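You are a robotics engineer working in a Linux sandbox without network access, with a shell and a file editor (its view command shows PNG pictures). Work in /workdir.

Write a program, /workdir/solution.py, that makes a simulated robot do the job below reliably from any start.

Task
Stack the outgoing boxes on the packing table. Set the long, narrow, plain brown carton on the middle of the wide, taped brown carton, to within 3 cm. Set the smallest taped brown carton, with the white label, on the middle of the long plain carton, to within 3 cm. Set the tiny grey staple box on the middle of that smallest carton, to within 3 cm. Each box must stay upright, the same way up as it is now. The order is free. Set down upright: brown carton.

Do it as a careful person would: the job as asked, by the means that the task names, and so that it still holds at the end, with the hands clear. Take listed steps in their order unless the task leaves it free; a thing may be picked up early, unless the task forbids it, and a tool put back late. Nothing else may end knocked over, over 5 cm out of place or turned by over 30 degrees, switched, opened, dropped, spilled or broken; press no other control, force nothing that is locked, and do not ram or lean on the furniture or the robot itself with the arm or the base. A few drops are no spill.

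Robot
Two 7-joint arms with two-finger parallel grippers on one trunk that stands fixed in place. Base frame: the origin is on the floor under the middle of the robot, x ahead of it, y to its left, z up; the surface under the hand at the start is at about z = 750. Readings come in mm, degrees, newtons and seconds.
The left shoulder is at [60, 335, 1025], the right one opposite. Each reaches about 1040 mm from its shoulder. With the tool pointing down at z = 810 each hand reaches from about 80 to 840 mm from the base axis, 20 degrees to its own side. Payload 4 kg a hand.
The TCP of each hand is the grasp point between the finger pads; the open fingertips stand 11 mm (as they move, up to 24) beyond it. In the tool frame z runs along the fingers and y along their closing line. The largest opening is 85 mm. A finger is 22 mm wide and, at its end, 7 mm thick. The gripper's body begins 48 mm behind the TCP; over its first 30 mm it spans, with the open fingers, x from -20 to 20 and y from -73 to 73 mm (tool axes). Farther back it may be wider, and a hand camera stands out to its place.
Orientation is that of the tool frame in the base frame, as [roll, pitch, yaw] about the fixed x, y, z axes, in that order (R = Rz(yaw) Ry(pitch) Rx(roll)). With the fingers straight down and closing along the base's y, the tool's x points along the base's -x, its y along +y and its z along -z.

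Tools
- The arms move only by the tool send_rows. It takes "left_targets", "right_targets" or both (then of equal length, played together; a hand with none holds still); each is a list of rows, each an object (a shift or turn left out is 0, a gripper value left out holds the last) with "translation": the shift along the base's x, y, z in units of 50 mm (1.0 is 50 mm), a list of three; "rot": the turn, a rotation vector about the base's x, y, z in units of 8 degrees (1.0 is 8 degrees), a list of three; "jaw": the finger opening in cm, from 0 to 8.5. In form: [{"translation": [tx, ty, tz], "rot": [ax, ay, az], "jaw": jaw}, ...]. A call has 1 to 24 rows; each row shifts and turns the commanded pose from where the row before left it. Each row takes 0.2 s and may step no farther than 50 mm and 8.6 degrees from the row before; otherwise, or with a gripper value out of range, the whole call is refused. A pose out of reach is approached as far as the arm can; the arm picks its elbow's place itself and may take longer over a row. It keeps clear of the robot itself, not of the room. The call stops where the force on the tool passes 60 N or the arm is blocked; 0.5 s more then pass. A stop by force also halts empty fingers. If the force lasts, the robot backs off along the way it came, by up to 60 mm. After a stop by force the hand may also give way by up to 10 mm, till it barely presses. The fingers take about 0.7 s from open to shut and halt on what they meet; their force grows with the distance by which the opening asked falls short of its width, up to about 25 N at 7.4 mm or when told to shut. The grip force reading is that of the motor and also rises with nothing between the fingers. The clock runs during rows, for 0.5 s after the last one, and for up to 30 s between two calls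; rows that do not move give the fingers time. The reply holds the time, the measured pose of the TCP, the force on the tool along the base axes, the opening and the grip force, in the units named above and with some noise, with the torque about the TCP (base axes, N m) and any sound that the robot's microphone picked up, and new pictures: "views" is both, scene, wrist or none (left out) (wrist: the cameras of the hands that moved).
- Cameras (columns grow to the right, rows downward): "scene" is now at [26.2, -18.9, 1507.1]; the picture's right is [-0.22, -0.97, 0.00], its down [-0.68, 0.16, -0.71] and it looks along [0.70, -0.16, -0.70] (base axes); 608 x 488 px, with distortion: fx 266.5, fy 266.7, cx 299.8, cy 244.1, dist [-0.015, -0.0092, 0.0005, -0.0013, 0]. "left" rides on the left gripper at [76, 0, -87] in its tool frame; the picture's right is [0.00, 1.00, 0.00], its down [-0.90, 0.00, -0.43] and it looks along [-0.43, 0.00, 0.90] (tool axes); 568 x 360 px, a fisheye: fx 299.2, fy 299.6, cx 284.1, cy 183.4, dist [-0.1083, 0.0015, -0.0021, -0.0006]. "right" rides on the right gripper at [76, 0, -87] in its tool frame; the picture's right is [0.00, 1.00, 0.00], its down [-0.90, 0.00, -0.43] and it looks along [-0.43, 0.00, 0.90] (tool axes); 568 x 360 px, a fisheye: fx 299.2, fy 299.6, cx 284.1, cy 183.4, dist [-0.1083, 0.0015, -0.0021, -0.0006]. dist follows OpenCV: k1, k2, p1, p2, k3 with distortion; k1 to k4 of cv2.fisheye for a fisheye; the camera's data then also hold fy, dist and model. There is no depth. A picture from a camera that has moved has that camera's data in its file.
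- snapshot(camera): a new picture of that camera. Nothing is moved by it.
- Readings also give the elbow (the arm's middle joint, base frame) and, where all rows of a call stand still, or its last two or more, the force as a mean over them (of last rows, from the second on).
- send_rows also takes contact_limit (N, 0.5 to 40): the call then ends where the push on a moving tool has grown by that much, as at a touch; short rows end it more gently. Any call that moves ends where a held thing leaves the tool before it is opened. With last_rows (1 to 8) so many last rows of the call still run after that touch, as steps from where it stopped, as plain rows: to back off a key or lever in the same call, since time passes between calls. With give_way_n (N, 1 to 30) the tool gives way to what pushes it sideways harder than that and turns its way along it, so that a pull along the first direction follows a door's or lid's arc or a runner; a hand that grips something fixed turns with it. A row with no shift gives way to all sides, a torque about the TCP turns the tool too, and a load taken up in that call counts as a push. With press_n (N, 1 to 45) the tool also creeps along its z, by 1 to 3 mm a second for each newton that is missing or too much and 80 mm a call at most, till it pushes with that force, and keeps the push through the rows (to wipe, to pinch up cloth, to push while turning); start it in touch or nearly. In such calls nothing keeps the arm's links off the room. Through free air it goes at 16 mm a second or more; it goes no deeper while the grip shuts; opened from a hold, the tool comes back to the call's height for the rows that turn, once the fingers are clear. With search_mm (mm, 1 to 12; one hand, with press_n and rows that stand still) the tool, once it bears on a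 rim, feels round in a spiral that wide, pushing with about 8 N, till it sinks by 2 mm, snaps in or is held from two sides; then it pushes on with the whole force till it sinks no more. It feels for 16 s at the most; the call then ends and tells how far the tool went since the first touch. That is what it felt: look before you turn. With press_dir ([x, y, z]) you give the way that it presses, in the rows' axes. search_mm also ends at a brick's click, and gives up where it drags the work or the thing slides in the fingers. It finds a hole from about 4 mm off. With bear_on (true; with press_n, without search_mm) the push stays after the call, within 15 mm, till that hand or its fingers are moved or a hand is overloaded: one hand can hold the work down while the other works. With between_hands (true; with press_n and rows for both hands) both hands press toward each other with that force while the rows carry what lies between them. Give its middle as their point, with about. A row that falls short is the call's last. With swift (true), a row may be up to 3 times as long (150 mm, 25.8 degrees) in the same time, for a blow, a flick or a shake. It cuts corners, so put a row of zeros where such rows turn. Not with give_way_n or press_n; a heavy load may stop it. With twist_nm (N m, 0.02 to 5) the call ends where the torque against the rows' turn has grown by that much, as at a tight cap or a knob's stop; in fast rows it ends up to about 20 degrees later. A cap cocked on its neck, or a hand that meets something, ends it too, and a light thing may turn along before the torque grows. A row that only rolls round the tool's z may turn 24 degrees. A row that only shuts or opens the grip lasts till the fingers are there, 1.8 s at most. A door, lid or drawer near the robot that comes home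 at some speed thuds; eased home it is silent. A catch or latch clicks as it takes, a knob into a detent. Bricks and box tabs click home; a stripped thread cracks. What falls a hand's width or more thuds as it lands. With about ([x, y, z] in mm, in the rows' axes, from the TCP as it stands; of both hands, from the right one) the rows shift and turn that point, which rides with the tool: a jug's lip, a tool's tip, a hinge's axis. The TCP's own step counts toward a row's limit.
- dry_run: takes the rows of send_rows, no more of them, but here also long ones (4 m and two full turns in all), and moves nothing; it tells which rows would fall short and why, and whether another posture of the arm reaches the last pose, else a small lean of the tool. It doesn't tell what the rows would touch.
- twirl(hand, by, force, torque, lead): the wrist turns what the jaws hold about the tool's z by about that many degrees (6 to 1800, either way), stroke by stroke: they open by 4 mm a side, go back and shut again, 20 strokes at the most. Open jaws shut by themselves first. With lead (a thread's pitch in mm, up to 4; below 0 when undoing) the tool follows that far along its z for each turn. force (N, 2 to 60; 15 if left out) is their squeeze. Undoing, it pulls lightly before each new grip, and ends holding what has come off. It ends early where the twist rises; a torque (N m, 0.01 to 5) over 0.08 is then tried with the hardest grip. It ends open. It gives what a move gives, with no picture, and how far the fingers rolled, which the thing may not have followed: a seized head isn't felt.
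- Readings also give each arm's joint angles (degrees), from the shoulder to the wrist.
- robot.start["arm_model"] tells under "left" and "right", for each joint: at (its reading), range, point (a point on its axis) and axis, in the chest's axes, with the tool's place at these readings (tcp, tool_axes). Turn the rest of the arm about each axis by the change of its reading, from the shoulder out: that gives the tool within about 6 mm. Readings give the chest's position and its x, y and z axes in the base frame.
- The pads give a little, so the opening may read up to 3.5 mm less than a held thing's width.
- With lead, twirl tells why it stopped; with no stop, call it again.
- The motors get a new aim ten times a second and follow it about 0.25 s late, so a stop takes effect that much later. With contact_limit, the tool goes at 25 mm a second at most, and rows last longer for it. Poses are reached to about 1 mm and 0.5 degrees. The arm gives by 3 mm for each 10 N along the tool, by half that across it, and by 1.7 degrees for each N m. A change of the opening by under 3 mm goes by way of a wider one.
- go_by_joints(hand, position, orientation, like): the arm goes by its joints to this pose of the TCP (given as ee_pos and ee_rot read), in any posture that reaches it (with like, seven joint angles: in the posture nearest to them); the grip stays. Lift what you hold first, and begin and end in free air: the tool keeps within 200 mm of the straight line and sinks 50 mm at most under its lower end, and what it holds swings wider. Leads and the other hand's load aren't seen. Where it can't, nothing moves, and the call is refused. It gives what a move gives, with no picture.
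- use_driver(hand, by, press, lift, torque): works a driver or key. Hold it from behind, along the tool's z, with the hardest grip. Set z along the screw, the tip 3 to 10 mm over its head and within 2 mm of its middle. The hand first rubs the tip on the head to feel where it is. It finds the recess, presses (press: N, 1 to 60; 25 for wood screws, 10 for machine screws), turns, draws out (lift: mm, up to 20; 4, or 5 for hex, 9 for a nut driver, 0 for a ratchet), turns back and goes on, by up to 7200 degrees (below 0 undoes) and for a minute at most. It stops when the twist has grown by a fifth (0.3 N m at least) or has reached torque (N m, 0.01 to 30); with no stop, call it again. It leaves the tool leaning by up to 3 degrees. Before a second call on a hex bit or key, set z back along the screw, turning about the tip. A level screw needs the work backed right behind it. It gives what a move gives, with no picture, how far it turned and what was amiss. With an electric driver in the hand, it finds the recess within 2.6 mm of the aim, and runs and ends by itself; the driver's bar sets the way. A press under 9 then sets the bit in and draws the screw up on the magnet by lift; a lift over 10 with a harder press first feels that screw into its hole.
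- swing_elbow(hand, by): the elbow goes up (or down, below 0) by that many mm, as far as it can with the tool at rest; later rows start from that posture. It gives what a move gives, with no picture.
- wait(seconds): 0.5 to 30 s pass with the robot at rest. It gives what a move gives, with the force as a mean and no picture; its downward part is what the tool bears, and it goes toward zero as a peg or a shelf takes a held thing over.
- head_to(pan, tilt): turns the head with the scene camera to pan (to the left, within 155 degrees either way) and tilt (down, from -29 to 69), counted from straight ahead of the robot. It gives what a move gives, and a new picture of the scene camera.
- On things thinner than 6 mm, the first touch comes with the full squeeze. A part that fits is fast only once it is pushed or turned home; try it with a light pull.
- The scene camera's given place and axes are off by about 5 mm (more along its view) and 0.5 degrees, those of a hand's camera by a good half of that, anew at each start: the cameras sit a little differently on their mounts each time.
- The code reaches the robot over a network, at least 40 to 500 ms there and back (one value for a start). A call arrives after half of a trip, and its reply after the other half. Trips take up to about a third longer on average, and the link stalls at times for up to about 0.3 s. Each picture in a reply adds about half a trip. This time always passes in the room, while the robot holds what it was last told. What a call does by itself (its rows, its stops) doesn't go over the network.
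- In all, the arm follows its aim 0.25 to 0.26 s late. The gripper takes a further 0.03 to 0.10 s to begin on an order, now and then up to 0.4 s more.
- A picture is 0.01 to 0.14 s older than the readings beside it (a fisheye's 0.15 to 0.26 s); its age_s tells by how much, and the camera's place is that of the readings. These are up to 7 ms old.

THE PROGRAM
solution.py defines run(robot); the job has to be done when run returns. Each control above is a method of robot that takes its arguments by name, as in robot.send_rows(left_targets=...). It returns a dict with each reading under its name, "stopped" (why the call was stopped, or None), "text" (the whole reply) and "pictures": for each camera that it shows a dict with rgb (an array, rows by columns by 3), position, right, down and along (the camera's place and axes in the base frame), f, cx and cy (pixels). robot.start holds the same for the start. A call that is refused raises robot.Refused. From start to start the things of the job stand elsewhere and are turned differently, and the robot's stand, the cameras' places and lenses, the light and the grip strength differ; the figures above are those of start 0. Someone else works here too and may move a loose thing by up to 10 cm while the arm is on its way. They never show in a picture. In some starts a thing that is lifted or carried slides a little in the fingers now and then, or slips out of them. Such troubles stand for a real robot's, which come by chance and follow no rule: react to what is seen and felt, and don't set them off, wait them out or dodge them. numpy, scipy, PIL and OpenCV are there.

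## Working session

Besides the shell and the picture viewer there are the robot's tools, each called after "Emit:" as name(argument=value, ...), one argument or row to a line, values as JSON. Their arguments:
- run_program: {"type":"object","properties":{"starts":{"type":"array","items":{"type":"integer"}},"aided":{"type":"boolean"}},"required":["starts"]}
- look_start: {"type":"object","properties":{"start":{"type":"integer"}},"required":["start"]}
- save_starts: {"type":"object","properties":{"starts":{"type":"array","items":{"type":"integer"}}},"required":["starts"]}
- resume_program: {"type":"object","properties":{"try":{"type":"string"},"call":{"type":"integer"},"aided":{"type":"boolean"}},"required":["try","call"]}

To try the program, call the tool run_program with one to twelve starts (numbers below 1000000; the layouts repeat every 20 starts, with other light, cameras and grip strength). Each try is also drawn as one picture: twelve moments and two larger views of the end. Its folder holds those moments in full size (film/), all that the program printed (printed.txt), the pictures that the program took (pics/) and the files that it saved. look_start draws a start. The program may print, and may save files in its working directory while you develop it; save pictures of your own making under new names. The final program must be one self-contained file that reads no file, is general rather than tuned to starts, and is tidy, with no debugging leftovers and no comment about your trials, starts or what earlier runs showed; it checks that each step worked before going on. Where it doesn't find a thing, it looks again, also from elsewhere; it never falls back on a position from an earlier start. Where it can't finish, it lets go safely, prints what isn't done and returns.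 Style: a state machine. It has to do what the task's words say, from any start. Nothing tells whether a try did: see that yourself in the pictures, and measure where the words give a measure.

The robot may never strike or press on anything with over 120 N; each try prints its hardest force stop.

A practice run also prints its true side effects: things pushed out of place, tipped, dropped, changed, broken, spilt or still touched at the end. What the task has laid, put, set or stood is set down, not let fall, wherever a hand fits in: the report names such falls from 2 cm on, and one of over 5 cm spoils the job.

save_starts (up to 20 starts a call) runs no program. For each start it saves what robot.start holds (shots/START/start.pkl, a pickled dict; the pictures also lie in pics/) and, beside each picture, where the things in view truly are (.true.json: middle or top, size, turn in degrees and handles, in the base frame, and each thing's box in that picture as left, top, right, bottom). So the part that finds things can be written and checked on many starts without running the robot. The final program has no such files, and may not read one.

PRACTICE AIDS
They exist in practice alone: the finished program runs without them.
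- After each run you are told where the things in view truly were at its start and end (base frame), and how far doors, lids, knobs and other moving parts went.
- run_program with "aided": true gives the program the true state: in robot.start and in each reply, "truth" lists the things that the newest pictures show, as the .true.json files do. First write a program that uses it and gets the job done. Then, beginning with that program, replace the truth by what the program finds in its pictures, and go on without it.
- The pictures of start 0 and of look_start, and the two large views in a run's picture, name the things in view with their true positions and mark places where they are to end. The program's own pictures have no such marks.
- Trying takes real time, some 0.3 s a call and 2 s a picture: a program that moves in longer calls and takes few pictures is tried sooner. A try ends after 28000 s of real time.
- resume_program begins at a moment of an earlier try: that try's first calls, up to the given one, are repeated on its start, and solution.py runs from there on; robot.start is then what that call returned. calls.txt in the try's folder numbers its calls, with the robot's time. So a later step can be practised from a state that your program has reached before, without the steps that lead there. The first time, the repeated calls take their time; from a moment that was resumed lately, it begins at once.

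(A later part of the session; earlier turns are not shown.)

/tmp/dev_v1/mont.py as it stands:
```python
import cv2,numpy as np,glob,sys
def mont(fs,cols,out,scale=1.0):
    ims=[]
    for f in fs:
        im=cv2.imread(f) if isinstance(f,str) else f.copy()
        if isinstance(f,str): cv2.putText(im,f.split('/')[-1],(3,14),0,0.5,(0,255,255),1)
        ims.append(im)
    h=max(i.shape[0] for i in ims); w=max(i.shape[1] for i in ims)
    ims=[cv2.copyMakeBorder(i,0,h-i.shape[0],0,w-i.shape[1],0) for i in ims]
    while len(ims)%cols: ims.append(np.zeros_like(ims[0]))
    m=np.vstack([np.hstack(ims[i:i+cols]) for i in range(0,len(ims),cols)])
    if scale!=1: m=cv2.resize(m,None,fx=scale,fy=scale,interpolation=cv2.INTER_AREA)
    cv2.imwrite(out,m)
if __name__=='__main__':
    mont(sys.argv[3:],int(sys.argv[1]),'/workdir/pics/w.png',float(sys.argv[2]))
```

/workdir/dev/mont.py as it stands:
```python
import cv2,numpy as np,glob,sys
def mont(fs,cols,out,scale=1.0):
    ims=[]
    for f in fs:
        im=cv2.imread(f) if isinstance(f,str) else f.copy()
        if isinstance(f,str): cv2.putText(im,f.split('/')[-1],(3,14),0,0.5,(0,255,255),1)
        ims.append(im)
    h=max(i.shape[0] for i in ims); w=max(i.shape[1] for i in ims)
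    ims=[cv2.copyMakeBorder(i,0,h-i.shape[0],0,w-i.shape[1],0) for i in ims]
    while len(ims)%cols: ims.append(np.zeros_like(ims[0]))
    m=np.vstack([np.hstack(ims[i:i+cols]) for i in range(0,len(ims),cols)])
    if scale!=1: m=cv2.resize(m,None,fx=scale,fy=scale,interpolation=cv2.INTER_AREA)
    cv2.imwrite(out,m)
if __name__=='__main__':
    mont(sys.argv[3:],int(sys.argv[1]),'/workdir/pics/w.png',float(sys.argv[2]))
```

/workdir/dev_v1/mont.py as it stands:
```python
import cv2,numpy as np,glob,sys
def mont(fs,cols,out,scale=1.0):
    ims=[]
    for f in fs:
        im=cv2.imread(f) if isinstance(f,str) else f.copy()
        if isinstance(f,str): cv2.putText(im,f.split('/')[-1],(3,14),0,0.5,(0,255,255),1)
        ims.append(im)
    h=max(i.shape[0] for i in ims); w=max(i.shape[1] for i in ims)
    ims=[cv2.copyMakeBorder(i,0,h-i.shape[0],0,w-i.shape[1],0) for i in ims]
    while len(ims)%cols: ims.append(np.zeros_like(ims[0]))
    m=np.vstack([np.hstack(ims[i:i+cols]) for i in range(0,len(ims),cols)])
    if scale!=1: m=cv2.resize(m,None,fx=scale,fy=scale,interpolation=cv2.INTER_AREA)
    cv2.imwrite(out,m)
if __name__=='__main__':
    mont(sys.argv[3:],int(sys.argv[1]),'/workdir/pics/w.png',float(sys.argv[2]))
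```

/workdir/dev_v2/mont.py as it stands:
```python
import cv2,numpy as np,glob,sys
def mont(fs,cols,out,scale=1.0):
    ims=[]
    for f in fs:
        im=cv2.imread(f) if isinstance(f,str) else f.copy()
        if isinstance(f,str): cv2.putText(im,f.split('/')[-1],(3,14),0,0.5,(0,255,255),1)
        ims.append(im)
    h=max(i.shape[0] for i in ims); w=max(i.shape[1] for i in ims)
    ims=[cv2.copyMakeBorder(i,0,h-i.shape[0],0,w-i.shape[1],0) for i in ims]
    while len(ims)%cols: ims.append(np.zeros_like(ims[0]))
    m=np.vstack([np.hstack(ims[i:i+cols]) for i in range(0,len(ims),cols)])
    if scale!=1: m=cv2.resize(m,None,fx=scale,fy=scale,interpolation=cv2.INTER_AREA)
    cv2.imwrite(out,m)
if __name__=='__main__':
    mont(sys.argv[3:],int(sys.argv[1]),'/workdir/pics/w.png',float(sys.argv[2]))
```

View /workdir/pics/seq_020_start712.png

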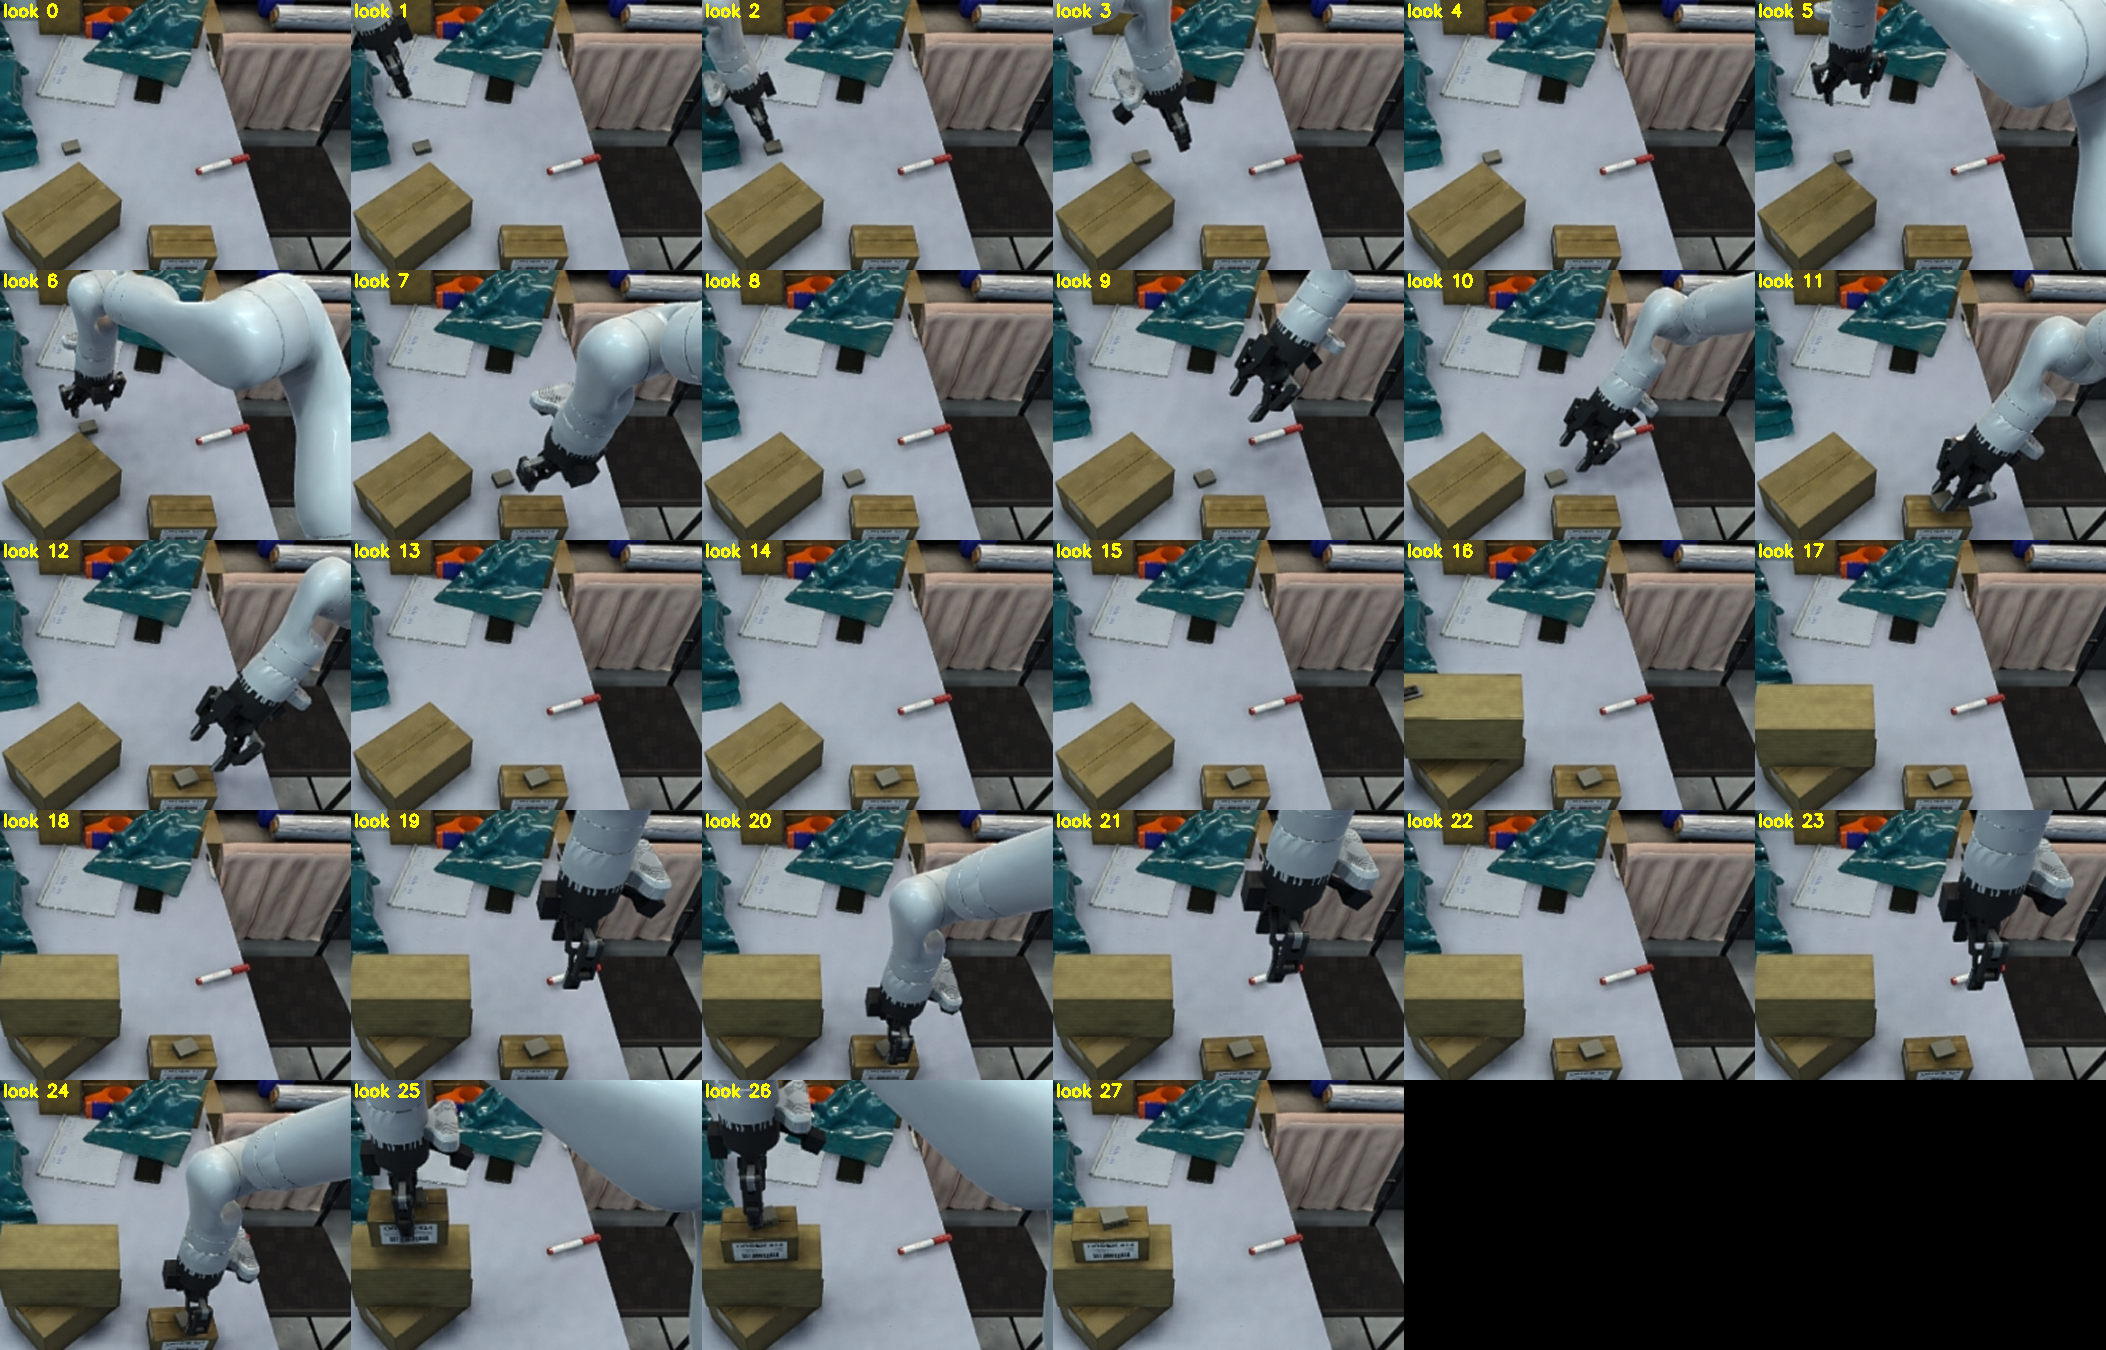

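View /workdir/pics/seq_020_start737.png

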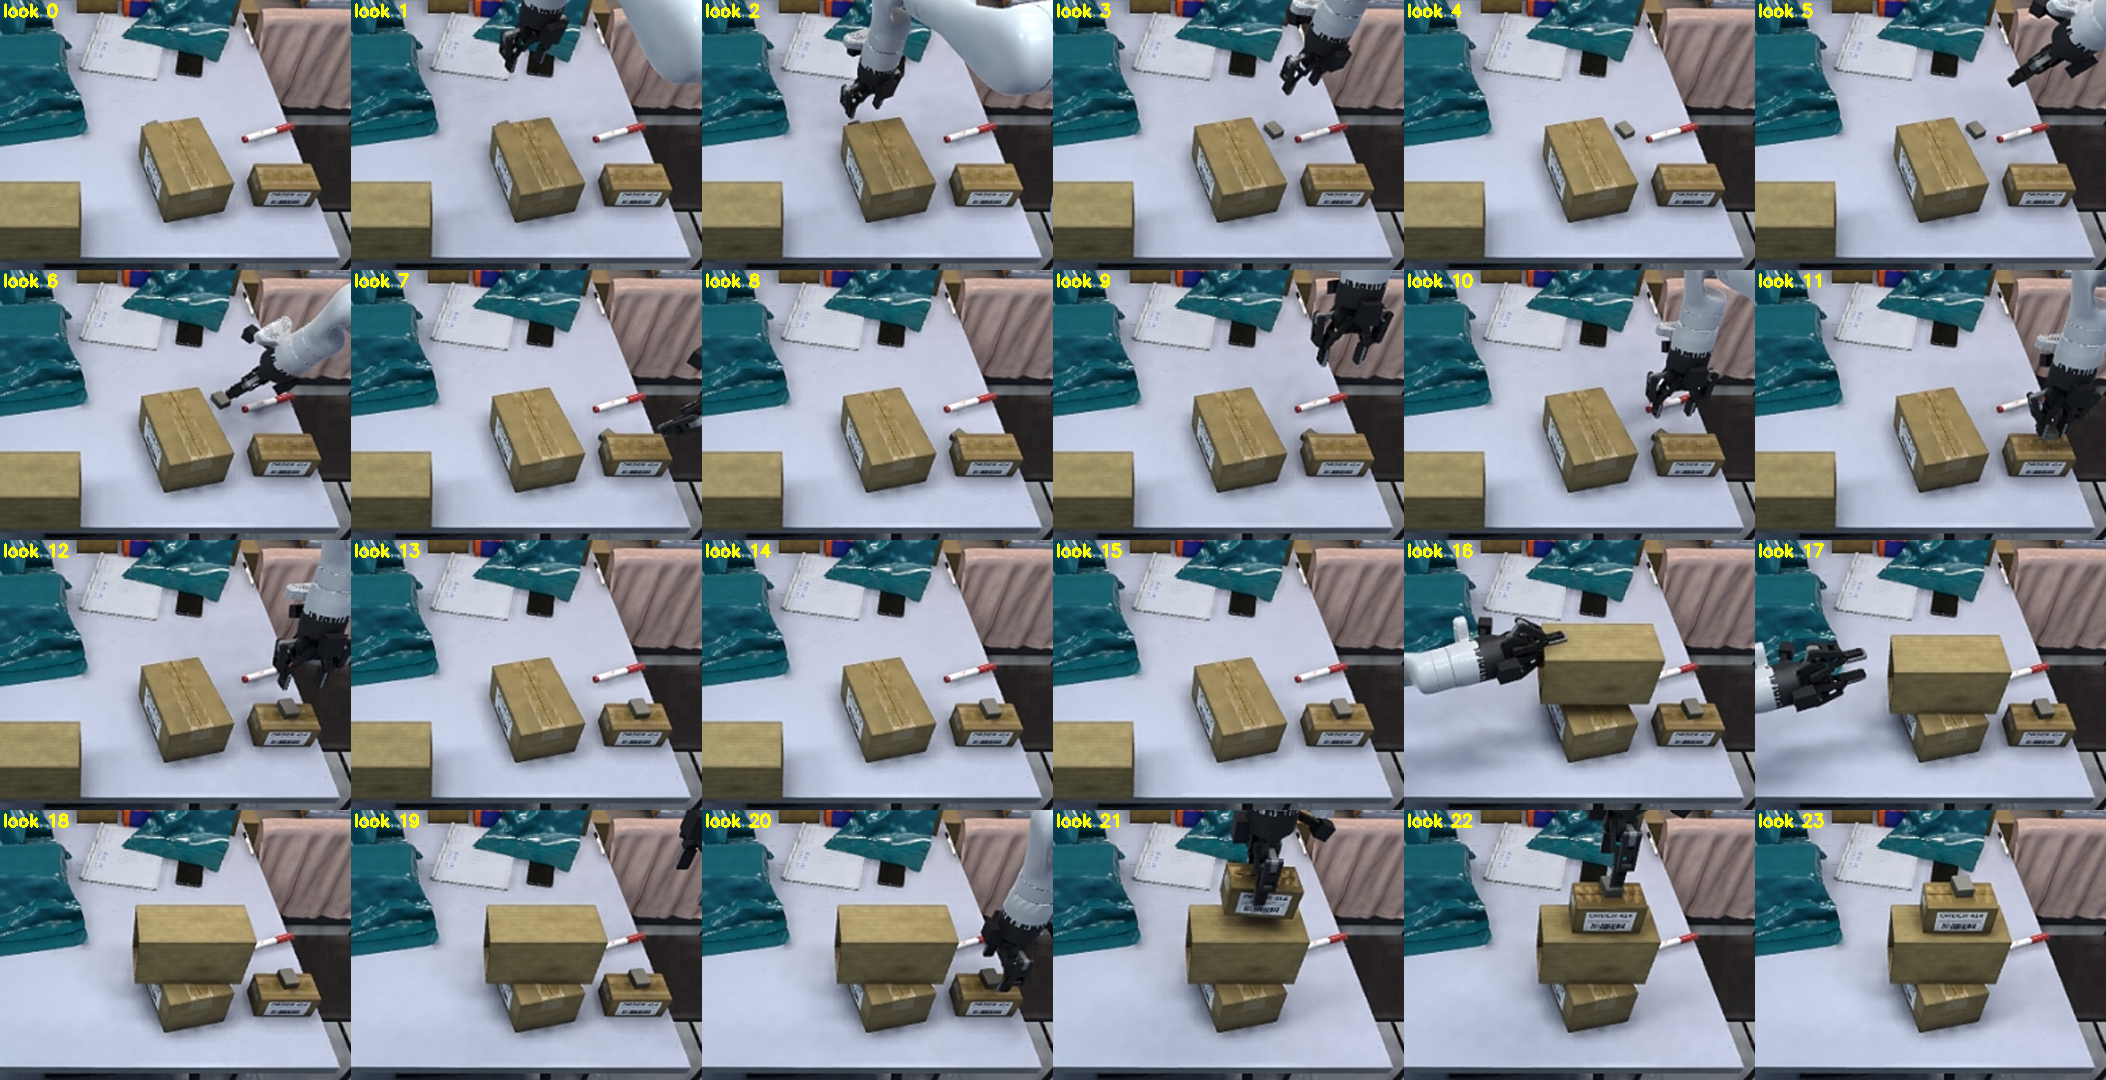

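```bash
cd /workdir; cat > solution.py <<'EOF'
def run(robot):
    s = robot.start
    def show(tag, s):
        h = "right"
        print(tag, s.get("stopped"), s[h + "_ee_pos"], s[h + "_ee_rot"], s[h + "_contact_force"], s[h + "_opening"], s[h + "_grasp_force"], [l for l in s.get("text", "").split("\n") if "heard" in l])
        for t in s.get("truth", []):
            if "staple" in str(t.get("name")): print("   ", t)
    show("start", s)
    r = robot.snapshot(camera="right"); print([t for t in r.get("truth", []) if "staple" in str(t)])
    for i in range(3):
        show("wait", robot.wait(seconds=2))
    r = robot.snapshot(camera="right"); print([t for t in r.get("truth", []) if "staple" in str(t)])
EOF
```

```text
(no output)
```

Emit:
resume_program(
  try="020_start712",
  call=47,
  aided=true,
)

```text
start 712: the program ran to its end; ended at 171 s after 5 calls; force stops 0; side effects: staple box is still touched; picture: runs/031_start712/film.png
truly, at the start (base frame, mm): open carton middle [397.0, 346.0, 807.0], turned -90.0 degrees; labelled carton middle [485.0, 60.0, 797.0], turned 132.0 degrees; labelled carton middle [430.0, -166.0, 780.0], turned -90.0 degrees; staple box middle [713.0, 55.0, 759.0], turned -72.0 degrees; marker pen middle [660.0, -300.0, 759.0], turned -70.0 degrees
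truly, at the end (base frame, mm): open carton middle [397.0, 346.0, 807.0], turned -90.0 degrees; labelled carton middle [485.0, 60.0, 797.0], turned 132.0 degrees; labelled carton middle [430.0, -166.0, 780.0], turned -90.0 degrees; staple box middle [679.0, 13.0, 845.0], turned -72.0 degrees; front teal parcel middle [807.0, 299.0, 784.0]; marker pen middle [660.0, -300.0, 759.0], turned -70.0 degrees; mobile phone middle [958.0, -156.0, 754.0], turned -102.0 degrees; written page middle [1027.0, 14.0, 756.0]; order book middle [1028.0, 23.0, 756.0], turned -102.0 degrees
start None [674.6, 11.8, 864.4] [-179.9, -10.1, 17.6] [0.4, 0.3, -0.5] 40.1 28.2 []
    {'name': 'staple box', 'centre': [679.0, 13.0, 845.0], 'size': [40.0, 30.0, 18.0], 'yaw': -72.0, 'tilt': 0, 'foot_top_z': [836.0, 854.0]}
[{'name': 'staple box', 'centre': [679.0, 13.0, 845.0], 'size': [40.0, 30.0, 18.0], 'yaw': -72.0, 'tilt': 0, 'foot_top_z': [836.0, 854.0]}]
wait None [674.6, 11.8, 864.1] [-179.9, -10.1, 17.6] [0.1, 0.1, -0.6] 40.1 28.6 []
    {'name': 'staple box', 'centre': [679.0, 13.0, 845.0], 'size': [40.0, 30.0, 18.0], 'yaw': -72.0, 'tilt': 0, 'foot_top_z': [836.0, 854.0]}
wait None [674.6, 11.8, 864.1] [-179.9, -10.1, 17.6] [-0.3, 0.5, 0.3] 40.1 28.0 []
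    {'name': 'staple box', 'centre': [679.0, 13.0, 845.0], 'size': [40.0, 30.0, 18.0], 'yaw': -72.0, 'tilt': 0, 'foot_top_z': [836.0, 854.0]}
wait None [674.6, 11.8, 864.1] [-179.9, -10.1, 17.6] [0.3, -1.2, 0.0] 40.1 28.8 []
    {'name': 'staple box', 'centre': [679.0, 13.0, 845.0], 'size': [40.0, 30.0, 18.0], 'yaw': -72.0, 'tilt': 0, 'foot_top_z': [836.0, 854.0]}
[{'name': 'staple box', 'centre': [679.0, 13.0, 845.0], 'size': [40.0, 30.0, 18.0], 'yaw': -72.0, 'tilt': 0, 'foot_top_z': [836.0, 854.0]}]
```

Emit:
resume_program(
  try="020_start712",
  call=48,
  aided=true,
)

```text
start 712: the program ran to its end; ended at 173 s after 5 calls; force stops 0; side effects: none; picture: runs/032_start712/film.png
truly, at the start (base frame, mm): open carton middle [397.0, 346.0, 807.0], turned -90.0 degrees; labelled carton middle [485.0, 60.0, 797.0], turned 132.0 degrees; labelled carton middle [430.0, -166.0, 780.0], turned -90.0 degrees; staple box middle [713.0, 55.0, 759.0], turned -72.0 degrees; marker pen middle [660.0, -300.0, 759.0], turned -70.0 degrees
truly, at the end (base frame, mm): open carton middle [397.0, 346.0, 807.0], turned -90.0 degrees; labelled carton middle [485.0, 60.0, 797.0], turned 132.0 degrees; labelled carton middle [430.0, -166.0, 780.0], turned -90.0 degrees; staple box middle [653.0, -17.0, 759.0], turned -72.0 degrees; marker pen middle [660.0, -300.0, 759.0], turned -70.0 degrees; mobile phone middle [958.0, -156.0, 754.0], turned -102.0 degrees
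start stopped in row 7 (right hand): the held thing left the tool; the commanded pose is now the measured one [584.0, -98.5, 867.7] [-179.8, -10.4, 17.7] [0.3, 0.2, -0.2] 31.3 0.0 []
    {'name': 'staple box', 'centre': [653.0, -17.0, 759.0], 'size': [40.0, 30.0, 18.0], 'yaw': -72.0, 'tilt': 0, 'foot_top_z': [750.0, 768.0]}
[{'name': 'staple box', 'centre': [653.0, -17.0, 759.0], 'size': [40.0, 30.0, 18.0], 'yaw': -72.0, 'tilt': 0, 'foot_top_z': [750.0, 768.0]}]
wait None [584.2, -98.5, 867.5] [-179.8, -10.4, 17.7] [0.1, 0.1, -0.3] 31.3 0.1 []
    {'name': 'staple box', 'centre': [653.0, -17.0, 759.0], 'size': [40.0, 30.0, 18.0], 'yaw': -72.0, 'tilt': 0, 'foot_top_z': [750.0, 768.0]}
wait None [584.2, -98.5, 867.5] [-179.8, -10.4, 17.7] [-0.3, 0.5, 0.6] 31.3 0.1 []
    {'name': 'staple box', 'centre': [653.0, -17.0, 759.0], 'size': [40.0, 30.0, 18.0], 'yaw': -72.0, 'tilt': 0, 'foot_top_z': [750.0, 768.0]}
wait None [584.2, -98.5, 867.5] [-179.8, -10.4, 17.7] [0.3, -1.2, 0.3] 31.3 0.1 []
    {'name': 'staple box', 'centre': [653.0, -17.0, 759.0], 'size': [40.0, 30.0, 18.0], 'yaw': -72.0, 'tilt': 0, 'foot_top_z': [750.0, 768.0]}
[{'name': 'staple box', 'centre': [653.0, -17.0, 759.0], 'size': [40.0, 30.0, 18.0], 'yaw': -72.0, 'tilt': 0, 'foot_top_z': [750.0, 768.0]}]
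```

```bash
cd /workdir; cp /tmp/solution_final.py solution.py; md5sum solution.py; cat dev/slips.py
```

```text
3346c31ca2d0835c7c5c3efb5de88844  solution.py
import sys,re,glob,numpy as np
num=lambda s:[float(x) for x in re.findall(r'-?\d+\.?\d*',s)]
runs=0; carries=0
for d in sys.argv[1:]:
    try: L=open(d+'/log.txt').read().split('\n')
    except: continue
    runs+=1
    idx=[i for i,l in enumerate(L) if l[:1].isupper()]
    for a,b in zip(idx,idx[1:]):
        st=L[a].split()
        if st[0] in('CARRY','SET_DOWN'):
            carries+=st[0]=='CARRY'
            body=L[a+1:b]
            sends=[l for l in body if ' send ' in l]
            lost=[k for k,l in enumerate(sends) if 'left' in l.split('stopped')[-1] and ('held' in l or 'slip' in l)] 
            nxt=L[b].split()[0]
            if (st[0]=='CARRY' and nxt=='LET_GO') or (st[0]=='SET_DOWN' and nxt=='LET_GO' and 'changed by' not in sends[-1]):
                prev=[l for l in L[:a] if ' send ' in l][-1]
                p0=np.array(num(prev)[1:4]); p=np.array(num(sends[-1])[1:4])
                tr=[l.strip() for l in body if 'true '+st[1] in l]
                print(d[5:],st,'call',len(sends),'moved',(p-p0).round(),tr[-1:] )
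print(runs,'runs',carries,'carries')
```

```bash
cd /workdir; python3 - <<'EOF'
import glob,cv2,sys
sys.path.insert(0,'dev')
from mont import mont
ims=[]
for r in sorted(glob.glob('runs/019_*')+glob.glob('runs/020_*')):
    f=sorted(glob.glob(f'{r}/pics/*_scene.png'))[-1]
    im=cv2.resize(cv2.imread(f)[110:330,200:460],None,fx=1.25,fy=1.25,interpolation=cv2.INTER_CUBIC)
    cv2.putText(im,r[-3:],(3,18),0,0.6,(0,255,255),2); ims.append(im)
mont(ims,6,'pics/ends.png')
EOF
cmp solution.py runs/020_start754/solution.py && cmp solution.py runs/019_start700/solution.py && echo "solution.py is the tested file"; grep -nE 'open\(|pickle|truth|^import|^from|print\(' solution.py; wc -l solution.py
```

```text
solution.py is the tested file
3:from dataclasses import dataclass, replace
4:from enum import Enum, auto
5:from functools import lru_cache
7:import cv2
8:import numpy as np
9:from scipy.spatial.transform import Rotation
1087:            print(f"The {TITLES[name]} was not found standing upright.")
1089:            print(f"Not done: the {TITLES[name]} is not on the middle of the {TITLES[base]}.")
1091:            print("Done: the boxes are stacked.")
1095 solution.py
```

View /workdir/pics/ends.png

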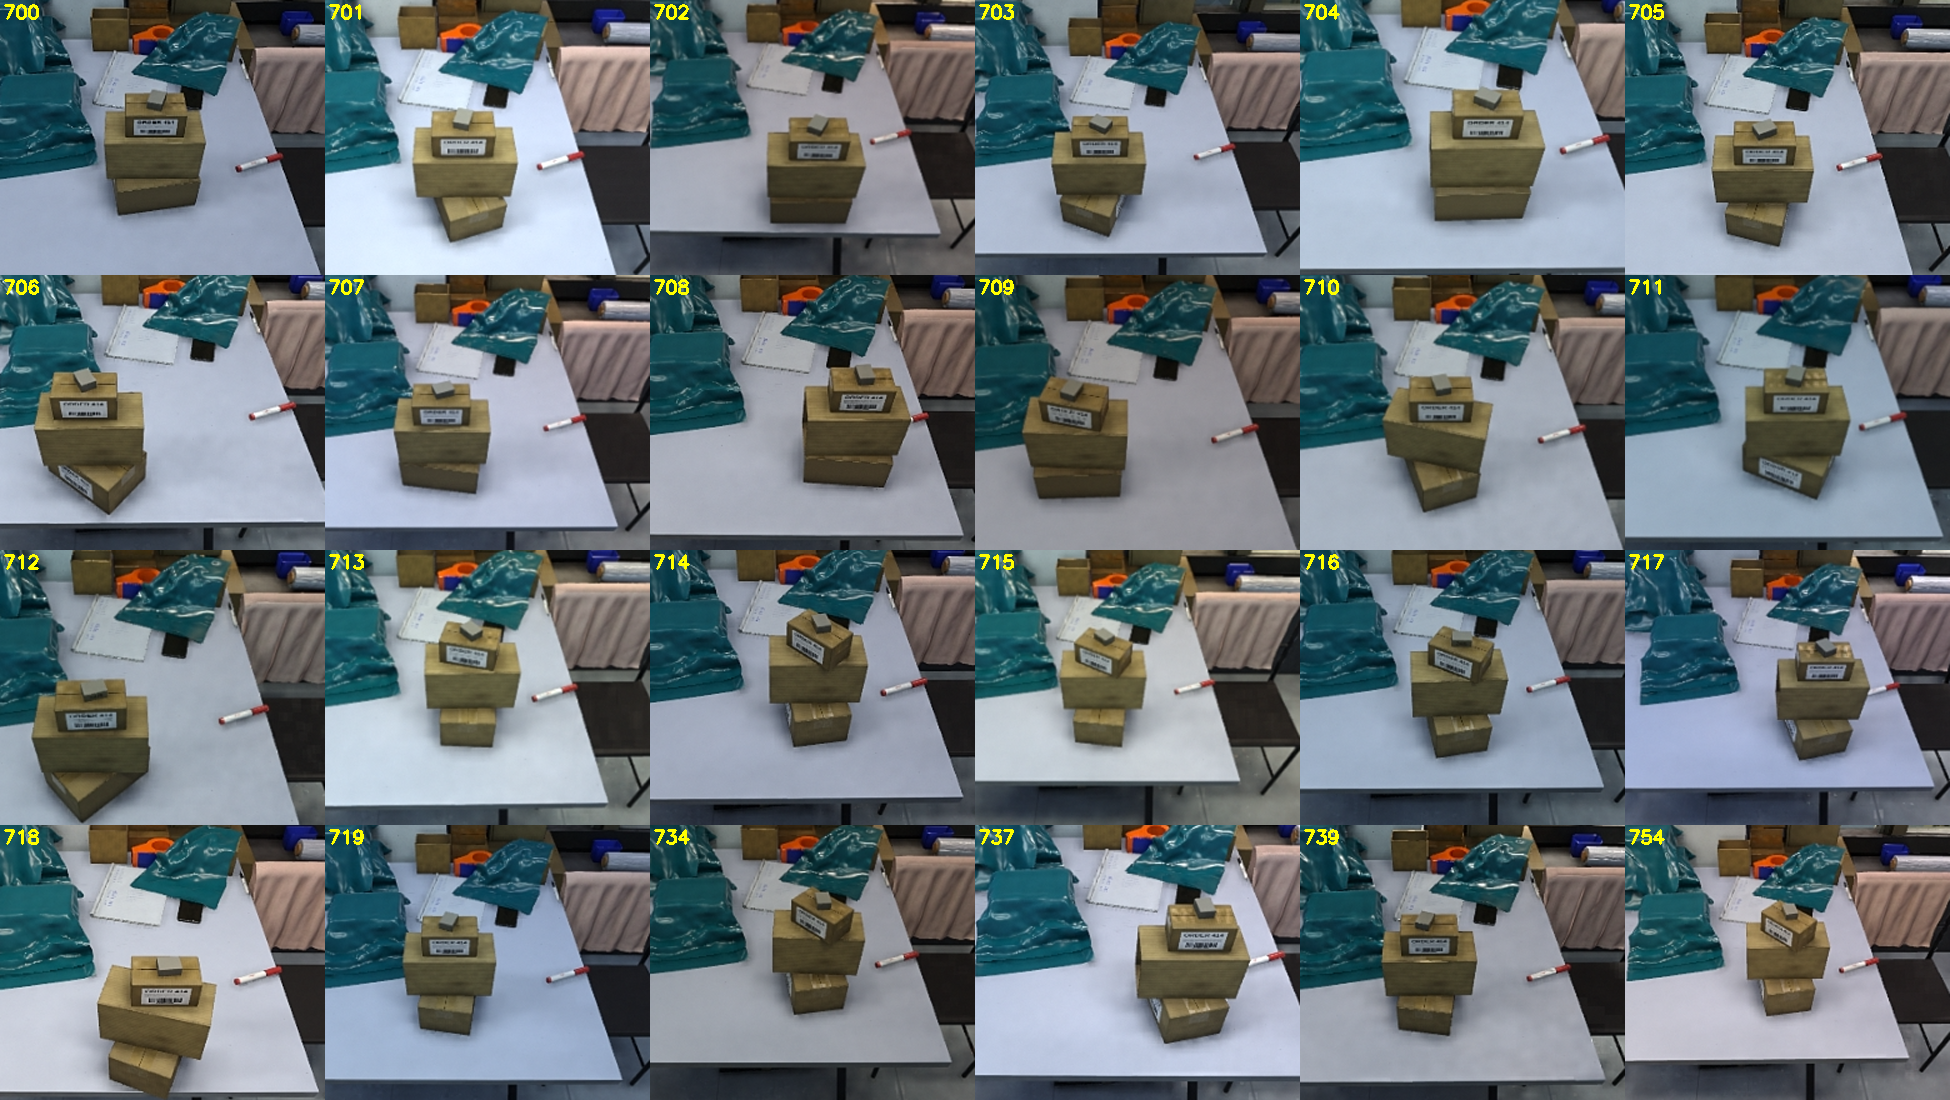

